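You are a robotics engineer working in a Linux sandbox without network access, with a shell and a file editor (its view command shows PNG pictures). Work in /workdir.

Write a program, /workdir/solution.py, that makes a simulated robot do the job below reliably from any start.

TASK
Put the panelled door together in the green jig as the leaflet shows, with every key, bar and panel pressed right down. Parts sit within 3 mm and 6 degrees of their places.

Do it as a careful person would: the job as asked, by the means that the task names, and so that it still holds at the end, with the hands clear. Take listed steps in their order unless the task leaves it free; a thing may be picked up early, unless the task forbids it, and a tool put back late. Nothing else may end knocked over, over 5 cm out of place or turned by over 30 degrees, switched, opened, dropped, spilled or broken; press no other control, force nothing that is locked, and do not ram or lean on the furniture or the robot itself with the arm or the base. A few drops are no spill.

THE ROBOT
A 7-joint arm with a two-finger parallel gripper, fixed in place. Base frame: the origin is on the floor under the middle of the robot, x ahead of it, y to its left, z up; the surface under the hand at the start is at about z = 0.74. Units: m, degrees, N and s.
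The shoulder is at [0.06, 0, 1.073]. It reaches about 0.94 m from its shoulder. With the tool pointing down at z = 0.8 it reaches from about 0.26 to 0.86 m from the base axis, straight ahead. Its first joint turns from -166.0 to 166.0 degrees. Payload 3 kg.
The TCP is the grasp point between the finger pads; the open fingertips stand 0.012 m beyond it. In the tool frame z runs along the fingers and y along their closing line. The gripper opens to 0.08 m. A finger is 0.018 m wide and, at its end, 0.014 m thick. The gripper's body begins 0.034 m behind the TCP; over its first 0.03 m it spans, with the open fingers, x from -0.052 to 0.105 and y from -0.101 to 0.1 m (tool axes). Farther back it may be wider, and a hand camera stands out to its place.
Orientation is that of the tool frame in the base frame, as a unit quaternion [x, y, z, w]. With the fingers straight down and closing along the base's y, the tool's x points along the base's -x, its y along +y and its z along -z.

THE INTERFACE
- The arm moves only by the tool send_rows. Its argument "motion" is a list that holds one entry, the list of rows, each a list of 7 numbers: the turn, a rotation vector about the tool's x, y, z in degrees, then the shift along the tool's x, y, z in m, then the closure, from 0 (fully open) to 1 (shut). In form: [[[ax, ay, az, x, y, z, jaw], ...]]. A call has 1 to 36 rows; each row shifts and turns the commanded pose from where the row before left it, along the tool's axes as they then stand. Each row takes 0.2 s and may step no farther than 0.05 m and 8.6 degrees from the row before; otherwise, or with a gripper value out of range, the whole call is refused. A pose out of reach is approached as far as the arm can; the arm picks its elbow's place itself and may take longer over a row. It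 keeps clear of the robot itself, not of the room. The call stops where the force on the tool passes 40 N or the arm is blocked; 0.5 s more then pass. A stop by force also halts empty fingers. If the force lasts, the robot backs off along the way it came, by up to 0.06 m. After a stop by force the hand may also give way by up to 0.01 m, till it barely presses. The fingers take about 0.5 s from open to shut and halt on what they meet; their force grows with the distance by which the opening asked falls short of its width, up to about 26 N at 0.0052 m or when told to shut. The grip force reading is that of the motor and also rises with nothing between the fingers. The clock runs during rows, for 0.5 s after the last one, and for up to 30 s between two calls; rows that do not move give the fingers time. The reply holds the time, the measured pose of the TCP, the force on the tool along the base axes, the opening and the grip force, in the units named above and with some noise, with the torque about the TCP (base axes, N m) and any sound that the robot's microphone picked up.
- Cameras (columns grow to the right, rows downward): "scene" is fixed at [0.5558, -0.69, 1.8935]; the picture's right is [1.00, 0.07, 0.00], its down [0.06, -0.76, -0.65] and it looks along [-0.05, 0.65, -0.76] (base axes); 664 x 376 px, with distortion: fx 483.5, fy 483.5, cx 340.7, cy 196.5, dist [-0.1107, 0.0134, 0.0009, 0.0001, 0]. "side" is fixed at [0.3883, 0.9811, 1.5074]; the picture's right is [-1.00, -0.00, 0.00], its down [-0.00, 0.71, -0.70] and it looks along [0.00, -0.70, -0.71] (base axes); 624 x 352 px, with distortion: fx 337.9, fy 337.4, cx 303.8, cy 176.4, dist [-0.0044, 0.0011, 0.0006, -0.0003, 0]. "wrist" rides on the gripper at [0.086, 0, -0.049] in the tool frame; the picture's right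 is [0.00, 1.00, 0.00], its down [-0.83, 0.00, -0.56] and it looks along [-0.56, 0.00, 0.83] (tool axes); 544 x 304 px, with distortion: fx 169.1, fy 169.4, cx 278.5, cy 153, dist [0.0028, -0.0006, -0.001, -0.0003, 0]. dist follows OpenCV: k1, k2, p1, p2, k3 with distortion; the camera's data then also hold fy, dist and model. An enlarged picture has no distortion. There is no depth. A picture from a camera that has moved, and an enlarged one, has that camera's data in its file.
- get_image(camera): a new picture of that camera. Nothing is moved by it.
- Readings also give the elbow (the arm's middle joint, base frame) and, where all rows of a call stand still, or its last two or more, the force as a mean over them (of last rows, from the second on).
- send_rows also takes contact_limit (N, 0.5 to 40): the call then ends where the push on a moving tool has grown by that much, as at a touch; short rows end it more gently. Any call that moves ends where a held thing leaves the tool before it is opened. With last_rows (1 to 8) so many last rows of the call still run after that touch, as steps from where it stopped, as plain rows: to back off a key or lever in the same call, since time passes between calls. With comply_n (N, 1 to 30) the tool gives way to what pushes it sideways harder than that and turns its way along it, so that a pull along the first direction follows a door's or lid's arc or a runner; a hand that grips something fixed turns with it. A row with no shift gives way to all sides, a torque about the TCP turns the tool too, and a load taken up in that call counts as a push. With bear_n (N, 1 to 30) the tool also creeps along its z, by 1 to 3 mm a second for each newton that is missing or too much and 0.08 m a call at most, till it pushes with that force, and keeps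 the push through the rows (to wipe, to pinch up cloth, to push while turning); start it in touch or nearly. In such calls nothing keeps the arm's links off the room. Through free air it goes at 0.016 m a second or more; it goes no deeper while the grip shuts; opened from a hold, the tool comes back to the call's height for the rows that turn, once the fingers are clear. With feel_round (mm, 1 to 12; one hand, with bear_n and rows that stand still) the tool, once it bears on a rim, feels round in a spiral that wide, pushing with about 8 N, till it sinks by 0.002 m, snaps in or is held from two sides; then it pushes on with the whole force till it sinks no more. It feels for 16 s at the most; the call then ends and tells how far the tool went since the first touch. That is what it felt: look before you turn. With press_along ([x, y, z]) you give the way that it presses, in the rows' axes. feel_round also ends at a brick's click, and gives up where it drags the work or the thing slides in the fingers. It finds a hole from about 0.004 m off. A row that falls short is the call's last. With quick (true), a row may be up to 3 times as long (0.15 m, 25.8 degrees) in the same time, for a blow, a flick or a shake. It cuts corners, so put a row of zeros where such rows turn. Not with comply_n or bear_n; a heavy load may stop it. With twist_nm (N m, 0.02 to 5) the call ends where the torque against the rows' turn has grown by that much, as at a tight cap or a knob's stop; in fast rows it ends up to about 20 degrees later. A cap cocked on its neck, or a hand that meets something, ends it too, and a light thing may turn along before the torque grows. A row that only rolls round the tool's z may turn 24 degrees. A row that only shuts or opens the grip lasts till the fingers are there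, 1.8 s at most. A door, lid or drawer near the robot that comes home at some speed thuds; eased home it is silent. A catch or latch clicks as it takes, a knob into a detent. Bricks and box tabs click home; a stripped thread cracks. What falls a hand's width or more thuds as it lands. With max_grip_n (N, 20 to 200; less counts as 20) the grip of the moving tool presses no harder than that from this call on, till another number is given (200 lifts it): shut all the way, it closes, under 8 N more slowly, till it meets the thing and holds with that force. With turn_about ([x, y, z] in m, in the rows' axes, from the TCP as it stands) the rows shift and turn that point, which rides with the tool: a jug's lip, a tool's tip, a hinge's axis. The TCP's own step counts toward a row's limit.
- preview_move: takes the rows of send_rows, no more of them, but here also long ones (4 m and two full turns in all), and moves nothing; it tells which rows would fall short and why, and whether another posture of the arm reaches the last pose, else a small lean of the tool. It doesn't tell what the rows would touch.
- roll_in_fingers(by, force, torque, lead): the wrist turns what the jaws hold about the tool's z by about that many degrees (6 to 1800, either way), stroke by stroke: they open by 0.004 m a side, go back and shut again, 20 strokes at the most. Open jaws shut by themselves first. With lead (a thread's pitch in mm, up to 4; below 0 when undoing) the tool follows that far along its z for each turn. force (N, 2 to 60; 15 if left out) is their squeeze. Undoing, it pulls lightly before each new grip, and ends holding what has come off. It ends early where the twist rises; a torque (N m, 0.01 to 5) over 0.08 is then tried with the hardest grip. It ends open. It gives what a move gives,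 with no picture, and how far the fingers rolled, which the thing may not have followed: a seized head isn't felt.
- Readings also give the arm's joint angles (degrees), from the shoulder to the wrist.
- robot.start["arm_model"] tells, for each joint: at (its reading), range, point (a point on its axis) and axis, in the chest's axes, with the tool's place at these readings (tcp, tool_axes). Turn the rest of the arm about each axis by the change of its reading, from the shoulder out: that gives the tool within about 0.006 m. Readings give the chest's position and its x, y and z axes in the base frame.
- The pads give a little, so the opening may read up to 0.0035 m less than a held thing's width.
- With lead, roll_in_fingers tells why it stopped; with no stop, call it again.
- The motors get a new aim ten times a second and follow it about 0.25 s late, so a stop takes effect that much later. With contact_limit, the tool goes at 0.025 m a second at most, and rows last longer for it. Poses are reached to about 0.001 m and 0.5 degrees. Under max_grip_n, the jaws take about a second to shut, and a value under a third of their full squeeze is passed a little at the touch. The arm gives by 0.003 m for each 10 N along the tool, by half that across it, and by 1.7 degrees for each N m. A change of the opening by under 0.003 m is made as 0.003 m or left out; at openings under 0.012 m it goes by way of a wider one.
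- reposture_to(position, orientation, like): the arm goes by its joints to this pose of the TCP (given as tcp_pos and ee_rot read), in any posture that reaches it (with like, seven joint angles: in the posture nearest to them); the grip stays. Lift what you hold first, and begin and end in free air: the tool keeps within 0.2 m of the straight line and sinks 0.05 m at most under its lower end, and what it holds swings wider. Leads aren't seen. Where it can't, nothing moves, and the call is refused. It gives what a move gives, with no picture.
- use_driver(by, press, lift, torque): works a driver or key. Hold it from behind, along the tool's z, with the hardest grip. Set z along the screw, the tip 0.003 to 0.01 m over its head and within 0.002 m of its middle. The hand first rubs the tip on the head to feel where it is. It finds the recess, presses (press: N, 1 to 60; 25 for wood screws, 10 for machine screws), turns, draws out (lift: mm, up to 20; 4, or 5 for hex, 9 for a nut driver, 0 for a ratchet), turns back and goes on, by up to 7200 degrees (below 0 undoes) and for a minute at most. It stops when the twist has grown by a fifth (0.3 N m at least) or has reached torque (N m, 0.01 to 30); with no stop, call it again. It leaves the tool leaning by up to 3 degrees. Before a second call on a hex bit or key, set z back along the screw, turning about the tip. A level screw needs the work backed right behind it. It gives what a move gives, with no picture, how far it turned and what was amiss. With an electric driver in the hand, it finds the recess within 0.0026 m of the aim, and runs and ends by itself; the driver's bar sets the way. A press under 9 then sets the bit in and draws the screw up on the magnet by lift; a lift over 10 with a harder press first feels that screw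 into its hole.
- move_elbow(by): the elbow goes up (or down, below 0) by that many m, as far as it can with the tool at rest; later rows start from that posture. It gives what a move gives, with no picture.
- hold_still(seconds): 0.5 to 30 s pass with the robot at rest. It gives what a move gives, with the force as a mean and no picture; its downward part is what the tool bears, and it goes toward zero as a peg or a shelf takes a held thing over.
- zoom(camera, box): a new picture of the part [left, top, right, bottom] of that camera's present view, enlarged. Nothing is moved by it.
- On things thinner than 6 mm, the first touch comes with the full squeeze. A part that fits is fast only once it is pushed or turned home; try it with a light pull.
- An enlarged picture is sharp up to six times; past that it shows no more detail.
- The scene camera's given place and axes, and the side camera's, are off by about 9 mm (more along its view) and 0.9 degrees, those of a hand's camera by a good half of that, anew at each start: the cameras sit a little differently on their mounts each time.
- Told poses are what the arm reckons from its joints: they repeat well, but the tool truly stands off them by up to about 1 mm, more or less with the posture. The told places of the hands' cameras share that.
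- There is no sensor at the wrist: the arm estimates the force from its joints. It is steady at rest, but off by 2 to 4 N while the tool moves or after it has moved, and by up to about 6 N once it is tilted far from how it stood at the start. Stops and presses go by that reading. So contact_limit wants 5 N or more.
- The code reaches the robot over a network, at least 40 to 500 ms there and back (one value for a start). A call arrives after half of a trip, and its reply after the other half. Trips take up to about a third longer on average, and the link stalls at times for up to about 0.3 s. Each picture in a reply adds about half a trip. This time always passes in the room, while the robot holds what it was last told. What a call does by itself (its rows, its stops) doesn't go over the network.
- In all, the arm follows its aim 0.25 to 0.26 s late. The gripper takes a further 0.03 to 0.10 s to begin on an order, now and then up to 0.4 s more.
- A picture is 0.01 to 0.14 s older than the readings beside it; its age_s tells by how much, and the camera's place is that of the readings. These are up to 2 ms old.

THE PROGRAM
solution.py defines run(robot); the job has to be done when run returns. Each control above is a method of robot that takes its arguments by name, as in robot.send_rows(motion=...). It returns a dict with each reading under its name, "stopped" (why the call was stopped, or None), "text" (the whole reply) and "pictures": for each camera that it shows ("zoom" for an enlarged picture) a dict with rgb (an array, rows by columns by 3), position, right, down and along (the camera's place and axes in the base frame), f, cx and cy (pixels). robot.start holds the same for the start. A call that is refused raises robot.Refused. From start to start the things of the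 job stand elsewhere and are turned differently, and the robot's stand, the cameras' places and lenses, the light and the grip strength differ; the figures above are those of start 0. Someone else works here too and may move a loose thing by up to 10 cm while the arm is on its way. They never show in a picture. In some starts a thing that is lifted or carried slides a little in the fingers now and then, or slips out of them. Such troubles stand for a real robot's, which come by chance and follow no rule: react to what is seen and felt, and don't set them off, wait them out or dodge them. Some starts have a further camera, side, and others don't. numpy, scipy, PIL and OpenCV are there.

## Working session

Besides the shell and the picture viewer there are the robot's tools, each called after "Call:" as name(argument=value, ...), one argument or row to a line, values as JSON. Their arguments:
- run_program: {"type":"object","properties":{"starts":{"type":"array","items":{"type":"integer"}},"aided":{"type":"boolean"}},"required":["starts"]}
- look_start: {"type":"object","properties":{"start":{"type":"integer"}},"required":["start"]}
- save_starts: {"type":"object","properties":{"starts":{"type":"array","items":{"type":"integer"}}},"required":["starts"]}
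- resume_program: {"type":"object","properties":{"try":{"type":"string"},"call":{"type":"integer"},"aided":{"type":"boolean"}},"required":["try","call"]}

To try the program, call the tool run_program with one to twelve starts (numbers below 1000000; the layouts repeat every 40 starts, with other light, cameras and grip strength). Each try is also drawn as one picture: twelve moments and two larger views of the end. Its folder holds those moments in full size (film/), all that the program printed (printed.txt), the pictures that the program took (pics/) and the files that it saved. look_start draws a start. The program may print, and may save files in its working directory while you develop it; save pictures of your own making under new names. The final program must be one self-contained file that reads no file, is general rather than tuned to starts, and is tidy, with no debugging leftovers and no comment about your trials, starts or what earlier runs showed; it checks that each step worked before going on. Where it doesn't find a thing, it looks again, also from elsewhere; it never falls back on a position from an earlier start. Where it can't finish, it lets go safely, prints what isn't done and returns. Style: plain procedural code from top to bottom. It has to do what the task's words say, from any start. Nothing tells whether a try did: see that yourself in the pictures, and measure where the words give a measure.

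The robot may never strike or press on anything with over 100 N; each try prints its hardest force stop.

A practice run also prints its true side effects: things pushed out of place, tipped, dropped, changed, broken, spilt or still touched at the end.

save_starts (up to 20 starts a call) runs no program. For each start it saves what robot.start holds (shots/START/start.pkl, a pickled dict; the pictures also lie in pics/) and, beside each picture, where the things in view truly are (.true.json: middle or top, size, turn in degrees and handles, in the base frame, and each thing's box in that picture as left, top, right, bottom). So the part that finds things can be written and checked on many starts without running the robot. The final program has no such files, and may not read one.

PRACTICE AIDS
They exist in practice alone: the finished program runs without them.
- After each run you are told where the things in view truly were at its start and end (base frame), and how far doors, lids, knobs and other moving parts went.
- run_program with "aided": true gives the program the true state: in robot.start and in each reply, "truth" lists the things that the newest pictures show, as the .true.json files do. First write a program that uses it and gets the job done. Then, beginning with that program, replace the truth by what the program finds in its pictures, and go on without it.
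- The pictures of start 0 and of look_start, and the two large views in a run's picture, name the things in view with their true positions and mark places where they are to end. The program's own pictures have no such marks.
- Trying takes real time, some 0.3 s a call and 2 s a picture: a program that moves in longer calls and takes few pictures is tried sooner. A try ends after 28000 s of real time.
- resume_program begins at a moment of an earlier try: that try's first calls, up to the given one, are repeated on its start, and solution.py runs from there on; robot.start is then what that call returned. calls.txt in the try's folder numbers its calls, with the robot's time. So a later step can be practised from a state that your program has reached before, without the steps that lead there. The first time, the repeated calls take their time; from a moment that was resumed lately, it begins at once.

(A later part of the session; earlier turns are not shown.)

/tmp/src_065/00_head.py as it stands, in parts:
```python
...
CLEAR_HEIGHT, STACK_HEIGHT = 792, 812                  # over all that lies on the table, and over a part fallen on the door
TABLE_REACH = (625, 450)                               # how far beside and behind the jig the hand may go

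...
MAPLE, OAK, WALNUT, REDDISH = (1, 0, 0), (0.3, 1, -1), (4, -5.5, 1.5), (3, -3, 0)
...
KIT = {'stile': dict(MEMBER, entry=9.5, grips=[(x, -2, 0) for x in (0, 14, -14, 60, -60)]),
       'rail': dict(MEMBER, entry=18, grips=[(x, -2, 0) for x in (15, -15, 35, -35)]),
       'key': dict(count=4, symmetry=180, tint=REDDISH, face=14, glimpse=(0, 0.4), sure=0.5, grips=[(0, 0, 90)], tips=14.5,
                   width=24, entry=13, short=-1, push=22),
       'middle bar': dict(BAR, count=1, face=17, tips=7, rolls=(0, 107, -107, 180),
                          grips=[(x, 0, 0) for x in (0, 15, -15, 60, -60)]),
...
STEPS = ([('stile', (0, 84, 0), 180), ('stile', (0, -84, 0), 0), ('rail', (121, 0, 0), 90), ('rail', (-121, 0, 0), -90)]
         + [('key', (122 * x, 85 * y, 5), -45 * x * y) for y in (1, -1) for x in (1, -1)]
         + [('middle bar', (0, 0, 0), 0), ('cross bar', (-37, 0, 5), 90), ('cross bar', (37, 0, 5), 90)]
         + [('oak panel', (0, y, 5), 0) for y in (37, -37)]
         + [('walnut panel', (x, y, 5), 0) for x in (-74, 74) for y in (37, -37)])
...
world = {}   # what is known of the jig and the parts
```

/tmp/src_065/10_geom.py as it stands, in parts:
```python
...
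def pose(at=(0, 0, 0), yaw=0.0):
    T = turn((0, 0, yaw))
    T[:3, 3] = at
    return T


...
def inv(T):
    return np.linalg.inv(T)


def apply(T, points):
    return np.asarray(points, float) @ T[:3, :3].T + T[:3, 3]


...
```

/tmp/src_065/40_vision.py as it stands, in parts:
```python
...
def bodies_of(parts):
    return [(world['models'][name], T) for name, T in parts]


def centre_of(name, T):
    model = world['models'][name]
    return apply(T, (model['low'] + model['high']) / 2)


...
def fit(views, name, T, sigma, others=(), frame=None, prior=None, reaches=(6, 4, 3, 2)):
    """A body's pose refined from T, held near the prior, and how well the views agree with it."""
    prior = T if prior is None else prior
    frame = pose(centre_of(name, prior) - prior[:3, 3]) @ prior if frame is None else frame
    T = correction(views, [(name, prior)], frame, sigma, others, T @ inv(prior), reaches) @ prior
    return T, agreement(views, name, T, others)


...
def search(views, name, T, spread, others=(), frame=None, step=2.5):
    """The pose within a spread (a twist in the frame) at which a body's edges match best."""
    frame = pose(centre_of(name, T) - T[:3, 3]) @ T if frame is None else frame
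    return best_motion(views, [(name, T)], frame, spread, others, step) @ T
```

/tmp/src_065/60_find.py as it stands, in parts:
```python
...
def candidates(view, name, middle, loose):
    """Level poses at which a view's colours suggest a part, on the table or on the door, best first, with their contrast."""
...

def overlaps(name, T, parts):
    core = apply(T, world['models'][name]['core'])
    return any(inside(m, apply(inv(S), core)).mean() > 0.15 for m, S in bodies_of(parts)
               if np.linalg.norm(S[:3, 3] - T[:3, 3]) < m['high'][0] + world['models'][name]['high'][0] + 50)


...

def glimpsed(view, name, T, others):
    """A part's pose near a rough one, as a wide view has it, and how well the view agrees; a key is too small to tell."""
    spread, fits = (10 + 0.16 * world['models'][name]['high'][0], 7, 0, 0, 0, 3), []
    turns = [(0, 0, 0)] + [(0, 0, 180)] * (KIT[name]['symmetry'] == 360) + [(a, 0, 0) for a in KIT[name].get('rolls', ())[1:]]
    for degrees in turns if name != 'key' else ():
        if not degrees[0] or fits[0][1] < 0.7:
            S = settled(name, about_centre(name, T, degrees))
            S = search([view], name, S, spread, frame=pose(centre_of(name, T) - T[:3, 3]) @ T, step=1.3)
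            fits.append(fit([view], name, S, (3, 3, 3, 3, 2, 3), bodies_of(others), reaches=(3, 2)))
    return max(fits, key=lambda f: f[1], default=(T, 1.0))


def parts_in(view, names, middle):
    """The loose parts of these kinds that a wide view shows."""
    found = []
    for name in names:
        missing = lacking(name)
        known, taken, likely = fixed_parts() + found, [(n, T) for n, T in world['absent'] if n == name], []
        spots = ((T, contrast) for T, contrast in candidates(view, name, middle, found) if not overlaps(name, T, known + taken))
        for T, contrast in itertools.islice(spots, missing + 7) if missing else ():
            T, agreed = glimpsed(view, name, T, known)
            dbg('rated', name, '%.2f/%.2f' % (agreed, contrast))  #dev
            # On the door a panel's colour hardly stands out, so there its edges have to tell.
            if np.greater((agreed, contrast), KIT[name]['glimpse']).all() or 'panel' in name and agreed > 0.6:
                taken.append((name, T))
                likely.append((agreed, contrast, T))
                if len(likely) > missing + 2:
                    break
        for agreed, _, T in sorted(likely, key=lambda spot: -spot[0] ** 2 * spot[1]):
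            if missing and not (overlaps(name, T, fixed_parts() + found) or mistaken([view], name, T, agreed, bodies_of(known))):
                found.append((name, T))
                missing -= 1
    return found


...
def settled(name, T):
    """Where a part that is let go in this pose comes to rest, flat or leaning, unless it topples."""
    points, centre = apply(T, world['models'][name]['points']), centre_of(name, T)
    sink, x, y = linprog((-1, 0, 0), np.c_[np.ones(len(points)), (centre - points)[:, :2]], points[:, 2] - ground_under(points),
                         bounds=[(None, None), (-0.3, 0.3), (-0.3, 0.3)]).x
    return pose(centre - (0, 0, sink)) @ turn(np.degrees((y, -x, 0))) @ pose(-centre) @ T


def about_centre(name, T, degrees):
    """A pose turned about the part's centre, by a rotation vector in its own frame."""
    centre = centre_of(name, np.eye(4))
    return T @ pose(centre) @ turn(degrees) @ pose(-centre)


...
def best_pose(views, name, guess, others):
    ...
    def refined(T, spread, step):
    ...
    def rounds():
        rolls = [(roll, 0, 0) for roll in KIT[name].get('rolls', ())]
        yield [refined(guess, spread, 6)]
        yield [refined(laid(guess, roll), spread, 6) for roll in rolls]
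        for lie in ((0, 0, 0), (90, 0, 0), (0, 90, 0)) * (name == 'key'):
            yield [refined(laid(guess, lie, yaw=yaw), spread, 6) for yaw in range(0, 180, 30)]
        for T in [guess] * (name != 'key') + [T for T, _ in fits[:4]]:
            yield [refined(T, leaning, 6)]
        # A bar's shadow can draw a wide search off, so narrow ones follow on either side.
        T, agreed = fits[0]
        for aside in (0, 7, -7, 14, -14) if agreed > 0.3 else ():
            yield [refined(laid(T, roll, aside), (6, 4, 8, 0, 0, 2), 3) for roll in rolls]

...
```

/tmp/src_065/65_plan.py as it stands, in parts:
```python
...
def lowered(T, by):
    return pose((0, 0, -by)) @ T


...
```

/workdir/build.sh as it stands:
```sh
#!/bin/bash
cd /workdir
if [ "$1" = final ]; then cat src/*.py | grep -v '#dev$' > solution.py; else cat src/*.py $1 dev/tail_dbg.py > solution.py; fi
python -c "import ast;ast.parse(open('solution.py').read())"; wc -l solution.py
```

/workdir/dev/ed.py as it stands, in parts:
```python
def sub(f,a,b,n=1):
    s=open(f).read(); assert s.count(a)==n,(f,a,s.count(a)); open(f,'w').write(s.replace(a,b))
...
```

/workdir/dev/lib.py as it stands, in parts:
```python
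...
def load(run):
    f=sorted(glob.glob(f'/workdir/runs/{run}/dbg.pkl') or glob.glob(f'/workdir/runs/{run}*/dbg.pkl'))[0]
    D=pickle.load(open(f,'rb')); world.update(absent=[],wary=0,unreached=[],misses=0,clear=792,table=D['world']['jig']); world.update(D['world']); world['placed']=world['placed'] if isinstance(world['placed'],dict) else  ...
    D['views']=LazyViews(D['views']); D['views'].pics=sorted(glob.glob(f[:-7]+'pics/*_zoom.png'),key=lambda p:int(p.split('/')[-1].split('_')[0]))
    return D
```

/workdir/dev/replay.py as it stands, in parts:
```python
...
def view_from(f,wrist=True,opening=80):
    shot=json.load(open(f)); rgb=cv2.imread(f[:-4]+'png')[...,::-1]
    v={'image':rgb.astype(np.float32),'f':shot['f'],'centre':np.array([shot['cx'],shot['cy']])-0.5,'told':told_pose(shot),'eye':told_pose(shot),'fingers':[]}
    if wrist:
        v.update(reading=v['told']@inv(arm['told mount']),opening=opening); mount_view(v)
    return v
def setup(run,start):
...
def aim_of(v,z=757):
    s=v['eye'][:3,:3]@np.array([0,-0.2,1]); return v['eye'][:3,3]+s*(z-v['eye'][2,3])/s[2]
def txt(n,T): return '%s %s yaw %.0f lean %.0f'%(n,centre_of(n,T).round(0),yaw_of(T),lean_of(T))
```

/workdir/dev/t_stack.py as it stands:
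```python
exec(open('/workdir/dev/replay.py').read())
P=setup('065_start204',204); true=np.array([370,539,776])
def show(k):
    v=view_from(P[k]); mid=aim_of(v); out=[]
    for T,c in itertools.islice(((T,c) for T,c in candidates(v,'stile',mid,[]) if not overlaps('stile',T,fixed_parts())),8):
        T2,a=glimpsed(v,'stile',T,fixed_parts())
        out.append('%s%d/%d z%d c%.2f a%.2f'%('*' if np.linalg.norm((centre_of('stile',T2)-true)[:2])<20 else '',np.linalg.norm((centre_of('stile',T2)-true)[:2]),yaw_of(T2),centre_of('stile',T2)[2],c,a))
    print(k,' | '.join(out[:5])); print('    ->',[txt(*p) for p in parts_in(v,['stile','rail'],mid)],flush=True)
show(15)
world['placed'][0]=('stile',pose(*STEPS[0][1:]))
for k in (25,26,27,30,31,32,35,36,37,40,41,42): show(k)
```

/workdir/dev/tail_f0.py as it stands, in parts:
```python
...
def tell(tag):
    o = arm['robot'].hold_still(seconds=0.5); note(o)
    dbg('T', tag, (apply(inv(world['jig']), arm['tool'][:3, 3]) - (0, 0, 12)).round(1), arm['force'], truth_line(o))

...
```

```bash
cd /workdir && export OMP_NUM_THREADS=1 && python - <<'E'
exec(open('dev/ed.py').read())
f='src/60_find.py'
s=open(f).read()
a=s.index('def glimpsed('); b=s.index('def parts_in(')
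print(s[a:b])
s=s[:a]+'''def glimpsed(view, name, T, others):
    """A part's pose near a rough one, as a wide view has it, and how well the view agrees; a key is too small to tell."""
    if name == 'key':
        return T, 1.0
    spread, sight = (10 + 0.16 * world['models'][name]['high'][0], 7, 0, 0, 0, 3), view['eye'][:3, 3] - T[:3, 3]

    def fitted(S):
        S = search([view], name, S, spread, frame=pose(centre_of(name, T) - T[:3, 3]) @ T, step=1.3)
        return fit([view], name, S, (3, 3, 3, 3, 2, 3), bodies_of(others), reaches=(3, 2))

    level = [about_centre(name, T, (0, 0, yaw)) for yaw in range(0, KIT[name]['symmetry'], 180)]
    fits = [fitted(settled(name, S)) for S in level]
    if max(agreed for _, agreed in fits) < 0.7 and KIT[name]['tint'] == MAPLE:
        # A fallen part may have rolled over, or lie on top of other loose parts.
        fits += [fitted(settled(name, about_centre(name, T, (roll, 0, 0)))) for roll in KIT[name].get('rolls', ())[1:]]
        stacked = [fitted(pose(PART_HEIGHT * sight / sight[2]) @ S) for S in level]
        fits += [(S, agreed) for S, agreed in stacked if agreed > 0.65]
    return max(fits, key=lambda f: f[1])


'''+s[b:]
open(f,'w').write(s)
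sub(f,"""        for T in [guess] * (name != 'key') + [T for T, _ in fits[:4]]:
""","""        yield [refined(lowered(guess, -PART_HEIGHT), spread, 6)] * (KIT[name]['tint'] == MAPLE)
        for T in [guess] * (name != 'key') + [T for T, _ in fits[:4]]:
""")
sub(f,"""        yield [refined(lowered(guess, -PART_HEIGHT), spread, 6)] * (KIT[name]['tint'] == MAPLE)
""","""        if KIT[name]['tint'] == MAPLE:
            yield [refined(lowered(guess, -PART_HEIGHT), spread, 6)]
""")
sub('src/00_head.py',"TABLE_REACH = (625","PART_HEIGHT = 18                                       # by so much a part lies higher when it has fallen on others\nTABLE_REACH = (625")
E
timeout 560 python dev/t_stack.py
```

```text
def glimpsed(view, name, T, others):
    """A part's pose near a rough one, as a wide view has it, and how well the view agrees; a key is too small to tell."""
    spread, fits = (10 + 0.16 * world['models'][name]['high'][0], 7, 0, 0, 0, 3), []
    turns = [(0, 0, 0)] + [(0, 0, 180)] * (KIT[name]['symmetry'] == 360) + [(a, 0, 0) for a in KIT[name].get('rolls', ())[1:]]
    for degrees in turns if name != 'key' else ():
        if not degrees[0] or fits[0][1] < 0.7:
            S = settled(name, about_centre(name, T, degrees))
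            S = search([view], name, S, spread, frame=pose(centre_of(name, T) - T[:3, 3]) @ T, step=1.3)
            fits.append(fit([view], name, S, (3, 3, 3, 3, 2, 3), bodies_of(others), reaches=(3, 2)))
    return max(fits, key=lambda f: f[1], default=(T, 1.0))



15 64/47 z757 c0.88 a0.47 | 63/47 z756 c0.88 a0.46 | 53/-131 z757 c0.72 a0.35 | *0/70 z775 c0.64 a0.87 | 177/47 z757 c0.56 a0.95
    -> ['stile [263. 681. 758.] yaw 48 lean 1', 'stile [380. 475. 757.] yaw 48 lean 0', 'rail [383. 581. 757.] yaw 71 lean 0']
25 50/47 z756 c0.70 a0.34 | 60/46 z756 c0.69 a0.32 | 63/47 z756 c0.68 a0.42 | 62/46 z756 c0.59 a0.29 | 89/46 z765 c0.48 a0.29
    -> ['stile [370. 537. 776.] yaw 70 lean 0', 'rail [406. 503. 756.] yaw 47 lean 0']
26 64/47 z756 c0.72 a0.50 | 62/47 z757 c0.72 a0.44 | 64/47 z756 c0.70 a0.50 | 92/46 z767 c0.65 a0.42 | 61/47 z756 c0.63 a0.31
    -> ['stile [380. 475. 756.] yaw 48 lean 1']
27 54/-132 z756 c0.69 a0.33 | 50/47 z756 c0.68 a0.31 | 54/-132 z756 c0.68 a0.35 | 64/47 z757 c0.52 a0.39 | 101/-134 z765 c0.48 a0.30
    -> ['stile [370. 539. 775.] yaw 70 lean 0', 'rail [406. 504. 757.] yaw 47 lean 0']
30 55/-133 z756 c0.70 a0.25 | 64/48 z756 c0.67 a0.36 | 63/46 z756 c0.60 a0.25 | *0/70 z775 c0.49 a0.68 | 99/-133 z768 c0.48 a0.32
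    -> ['stile [370. 538. 776.] yaw 70 lean 0', 'rail [406. 504. 757.] yaw 47 lean 1']
31 64/51 z757 c0.62 a0.22 | 64/-109 z757 c0.40 a0.30 | 388/-135 z756 c0.39 a0.34 | *9/67 z756 c0.38 a0.33 | 139/34 z757 c0.37 a0.18
    -> ['rail [383. 574. 775.] yaw 70 lean 0']
32 53/47 z756 c0.69 a0.37 | 59/46 z756 c0.69 a0.40 | 61/46 z756 c0.67 a0.42 | 61/46 z756 c0.59 a0.37 | 100/-133 z765 c0.48 a0.35
    -> ['stile [370. 538. 776.] yaw 70 lean 0', 'rail [407. 504. 756.] yaw 47 lean 0']
35 54/-131 z756 c0.74 a0.37 | 58/47 z756 c0.72 a0.35 | 63/47 z757 c0.71 a0.42 | *0/70 z775 c0.52 a0.85 | 99/-133 z767 c0.47 a0.32
    -> ['stile [370. 538. 776.] yaw 70 lean 0', 'rail [405. 503. 757.] yaw 47 lean 0']
36 64/47 z756 c0.71 a0.49 | 64/47 z756 c0.70 a0.49 | 63/47 z756 c0.70 a0.44 | 64/47 z756 c0.69 a0.49 | 95/-133 z768 c0.65 a0.49
    -> ['stile [380. 476. 757.] yaw 48 lean 1']
37 55/-132 z756 c0.71 a0.36 | 50/47 z756 c0.70 a0.33 | 63/47 z756 c0.70 a0.46 | 65/47 z757 c0.53 a0.41 | *0/70 z775 c0.49 a0.74
    -> ['stile [382. 477. 756.] yaw 47 lean 0', 'rail [389. 584. 757.] yaw 69 lean 0']
40 53/47 z756 c0.73 a0.32 | 59/47 z756 c0.72 a0.37 | 64/47 z757 c0.71 a0.47 | *0/70 z776 c0.53 a0.87 | *0/70 z775 c0.50 a0.86
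    -> ['stile [379. 476. 757.] yaw 47 lean 0', 'rail [391. 579. 758.] yaw 71 lean 0']
41 63/47 z757 c0.71 a0.46 | 64/47 z755 c0.71 a0.44 | 62/47 z756 c0.70 a0.40 | 92/46 z767 c0.64 a0.34 | 60/47 z756 c0.62 a0.29
    -> ['stile [380. 477. 757.] yaw 47 lean 1']
42 53/-132 z756 c0.69 a0.33 | 54/-132 z757 c0.68 a0.38 | 63/47 z756 c0.51 a0.24 | 115/45 z772 c0.48 a0.30 | *0/70 z775 c0.45 a0.74
    -> ['stile [370. 539. 776.] yaw 70 lean 0', 'rail [406. 503. 757.] yaw 47 lean 0']
```

```bash
cd /workdir && export OMP_NUM_THREADS=1 && python - <<'E'
exec(open('dev/ed.py').read())
f='src/60_find.py'
sub(f,"def overlaps(name, T, parts):","def overlaps(name, T, parts, share=0.15):")
sub(f,"core)).mean() > 0.15 for","core)).mean() > share for")
sub(f,"""        spots = ((T, contrast) for T, contrast in candidates(view, name, middle, found) if not overlaps(name, T, known + taken))
""","""        # Long parts may lie across each other, so only much overlap makes a spot the same as one already tried.
        same = 0.5 if KIT[name]['tint'] == MAPLE else 0.15
        spots = ((T, contrast) for T, contrast in candidates(view, name, middle, found)
                 if not overlaps(name, T, known) and not overlaps(name, T, taken, same))
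""")
E
timeout 560 python dev/t_stack.py | grep -e '->'
```

```text
    -> ['stile [263. 681. 758.] yaw 48 lean 1', 'stile [370. 539. 775.] yaw 70 lean 0', 'rail [414. 513. 757.] yaw 47 lean 0']
    -> ['stile [370. 537. 776.] yaw 70 lean 0', 'rail [406. 503. 756.] yaw 47 lean 0']
    -> ['stile [370. 539. 776.] yaw 70 lean 0', 'rail [406. 504. 757.] yaw 48 lean 1']
    -> ['stile [370. 539. 775.] yaw 70 lean 0', 'rail [406. 504. 757.] yaw 47 lean 0']
    -> ['stile [370. 538. 776.] yaw 70 lean 0', 'rail [406. 504. 757.] yaw 47 lean 1']
    -> ['rail [383. 574. 775.] yaw 70 lean 0']
    -> ['stile [370. 538. 776.] yaw 70 lean 0', 'rail [407. 504. 756.] yaw 47 lean 0']
    -> ['stile [370. 538. 776.] yaw 70 lean 0', 'rail [405. 503. 757.] yaw 47 lean 0']
    -> ['stile [380. 476. 757.] yaw 48 lean 1']
    -> ['stile [370. 539. 776.] yaw 70 lean 0', 'rail [406. 504. 757.] yaw 47 lean 0']
    -> ['stile [370. 538. 776.] yaw 70 lean 0', 'rail [406. 504. 756.] yaw 47 lean 0']
    -> ['stile [370. 538. 776.] yaw 70 lean 0', 'rail [405. 503. 757.] yaw 48 lean 1']
    -> ['stile [370. 539. 776.] yaw 70 lean 0', 'rail [406. 503. 757.] yaw 47 lean 0']
```

Call:
save_starts(
  starts=[201,210,213,216,219,222,225,228,231,234],
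)

```text
shots/201: start.pkl, pics/000_scene.true.json, pics/000_wrist.true.json, pics/000_side.true.json
shots/210: start.pkl, pics/000_scene.true.json, pics/000_wrist.true.json, pics/000_side.true.json
shots/213: start.pkl, pics/000_scene.true.json, pics/000_wrist.true.json, pics/000_side.true.json
shots/216: start.pkl, pics/000_scene.true.json, pics/000_wrist.true.json, pics/000_side.true.json
shots/219: start.pkl, pics/000_scene.true.json, pics/000_wrist.true.json, pics/000_side.true.json
shots/222: start.pkl, pics/000_scene.true.json, pics/000_wrist.true.json, pics/000_side.true.json
shots/225: start.pkl, pics/000_scene.true.json, pics/000_wrist.true.json, pics/000_side.true.json
shots/228: start.pkl, pics/000_scene.true.json, pics/000_wrist.true.json, pics/000_side.true.json
shots/231: start.pkl, pics/000_scene.true.json, pics/000_wrist.true.json, pics/000_side.true.json
shots/234: start.pkl, pics/000_scene.true.json, pics/000_wrist.true.json, pics/000_side.true.json
```

```bash
cd /workdir && export OMP_NUM_THREADS=1 && cat > dev/t_reg.py <<'E'
exec(open('/workdir/dev/replay.py').read())
new=open('/workdir/src/60_find.py').read(); old=open('/tmp/src_065/60_find.py').read()
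for s in map(int,sys.argv[1:]):
    P=setup(f'065_start{s}',s); J=world['jig']
    wide=[k for k in range(9,len(P)) if json.load(open(P[k]))['position'][2]>1.08]
    right=[k for k in wide if k>45 and apply(inv(J),aim_of(view_from(P[k])))[0]>300]
    for k,kinds,n in [(9,list(KIT)[:3],0)]+[(k,list(KIT)[3:],8) for k in right[-2:] if k>=right[-1]-4]:
        world['placed']={i:(STEPS[i][0],pose(*STEPS[i][1:])) for i in range(n)}
        res=[]
        for code in (old,new):
            exec(code); v=view_from(P[k]); t=time.time(); res.append((parts_in(v,kinds,aim_of(v)),time.time()-t))
        (A,ta),(B,tb)=res
        same=lambda p,Q: any(p[0]==q[0] and np.linalg.norm(centre_of(*p)-centre_of(*q))<3 for q in Q)
        print(s,k,len(A),len(B),'%.0fs %.0fs'%(ta,tb),'old only',[txt(*p) for p in A if not same(p,B)],'new only',[txt(*p) for p in B if not same(p,A)],flush=True)
E
(timeout 570 python dev/t_reg.py 201 204 207 210 213 216 > /tmp/r1.txt 2>&1 &  timeout 570 python dev/t_reg.py 219 222 225 228 231 234 > /tmp/r2.txt 2>&1; wait); cat /tmp/r1.txt /tmp/r2.txt
```

```text
201 9 8 8 5s 6s old only [] new only []
201 66 9 9 5s 4s old only [] new only []
204 9 8 8 5s 6s old only [] new only []
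204 121 9 9 5s 5s old only [] new only []
207 9 8 8 4s 5s old only [] new only []
207 85 9 9 5s 5s old only [] new only []
210 9 8 8 5s 6s old only [] new only []
210 66 9 9 5s 5s old only [] new only []
213 9 8 8 5s 6s old only [] new only []
213 66 9 9 5s 5s old only [] new only []
216 9 8 8 4s 6s old only [] new only []
216 76 8 8 6s 5s old only [] new only []
216 79 9 9 5s 6s old only [] new only []
219 9 8 8 5s 6s old only [] new only []
219 66 9 9 5s 5s old only [] new only []
222 9 8 8 5s 6s old only [] new only []
222 80 9 9 5s 5s old only [] new only []
225 9 8 8 4s 5s old only [] new only []
225 90 9 9 5s 5s old only [] new only []
228 9 8 8 5s 6s old only [] new only []
228 79 9 9 5s 5s old only [] new only []
231 9 8 8 5s 6s old only [] new only []
231 76 9 9 5s 5s old only [] new only []
234 9 8 8 4s 5s old only [] new only []
234 66 9 9 4s 5s old only [] new only []
```

```bash
cd /workdir && ./build.sh final && awk 'length>130' solution.py | wc -l; grep -c "dbg\|#dev\|truth\|open(" solution.py; diff /tmp/solution_065.py solution.py | head -70
```

```text
1698 solution.py
0
0
17a18
> PART_HEIGHT = 18                                       # by so much a part lies higher when it has fallen on others
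895c896
< def overlaps(name, T, parts):
---
> def overlaps(name, T, parts, share=0.15):
897c898
<     return any(inside(m, apply(inv(S), core)).mean() > 0.15 for m, S in bodies_of(parts)
---
>     return any(inside(m, apply(inv(S), core)).mean() > share for m, S in bodies_of(parts)
916,923c917,932
<     spread, fits = (10 + 0.16 * world['models'][name]['high'][0], 7, 0, 0, 0, 3), []
<     turns = [(0, 0, 0)] + [(0, 0, 180)] * (KIT[name]['symmetry'] == 360) + [(a, 0, 0) for a in KIT[name].get('rolls', ())[1:]]
<     for degrees in turns if name != 'key' else ():
<         if not degrees[0] or fits[0][1] < 0.7:
<             S = settled(name, about_centre(name, T, degrees))
<             S = search([view], name, S, spread, frame=pose(centre_of(name, T) - T[:3, 3]) @ T, step=1.3)
<             fits.append(fit([view], name, S, (3, 3, 3, 3, 2, 3), bodies_of(others), reaches=(3, 2)))
<     return max(fits, key=lambda f: f[1], default=(T, 1.0))
---
>     if name == 'key':
>         return T, 1.0
>     spread, sight = (10 + 0.16 * world['models'][name]['high'][0], 7, 0, 0, 0, 3), view['eye'][:3, 3] - T[:3, 3]
> 
>     def fitted(S):
>         S = search([view], name, S, spread, frame=pose(centre_of(name, T) - T[:3, 3]) @ T, step=1.3)
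>         return fit([view], name, S, (3, 3, 3, 3, 2, 3), bodies_of(others), reaches=(3, 2))
> 
>     level = [about_centre(name, T, (0, 0, yaw)) for yaw in range(0, KIT[name]['symmetry'], 180)]
>     fits = [fitted(settled(name, S)) for S in level]
>     if max(agreed for _, agreed in fits) < 0.7 and KIT[name]['tint'] == MAPLE:
>         # A fallen part may have rolled over, or lie on top of other loose parts.
>         fits += [fitted(settled(name, about_centre(name, T, (roll, 0, 0)))) for roll in KIT[name].get('rolls', ())[1:]]
>         stacked = [fitted(pose(PART_HEIGHT * sight / sight[2]) @ S) for S in level]
>         fits += [(S, agreed) for S, agreed in stacked if agreed > 0.65]
>     return max(fits, key=lambda f: f[1])
932c941,944
<         spots = ((T, contrast) for T, contrast in candidates(view, name, middle, found) if not overlaps(name, T, known + taken))
---
>         # Long parts may lie across each other, so only much overlap makes a spot the same as one already tried.
>         same = 0.5 if KIT[name]['tint'] == MAPLE else 0.15
>         spots = ((T, contrast) for T, contrast in candidates(view, name, middle, found)
>                  if not overlaps(name, T, known) and not overlaps(name, T, taken, same))
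1038a1051,1052
>         if KIT[name]['tint'] == MAPLE:
>             yield [refined(lowered(guess, -PART_HEIGHT), spread, 6)]
```

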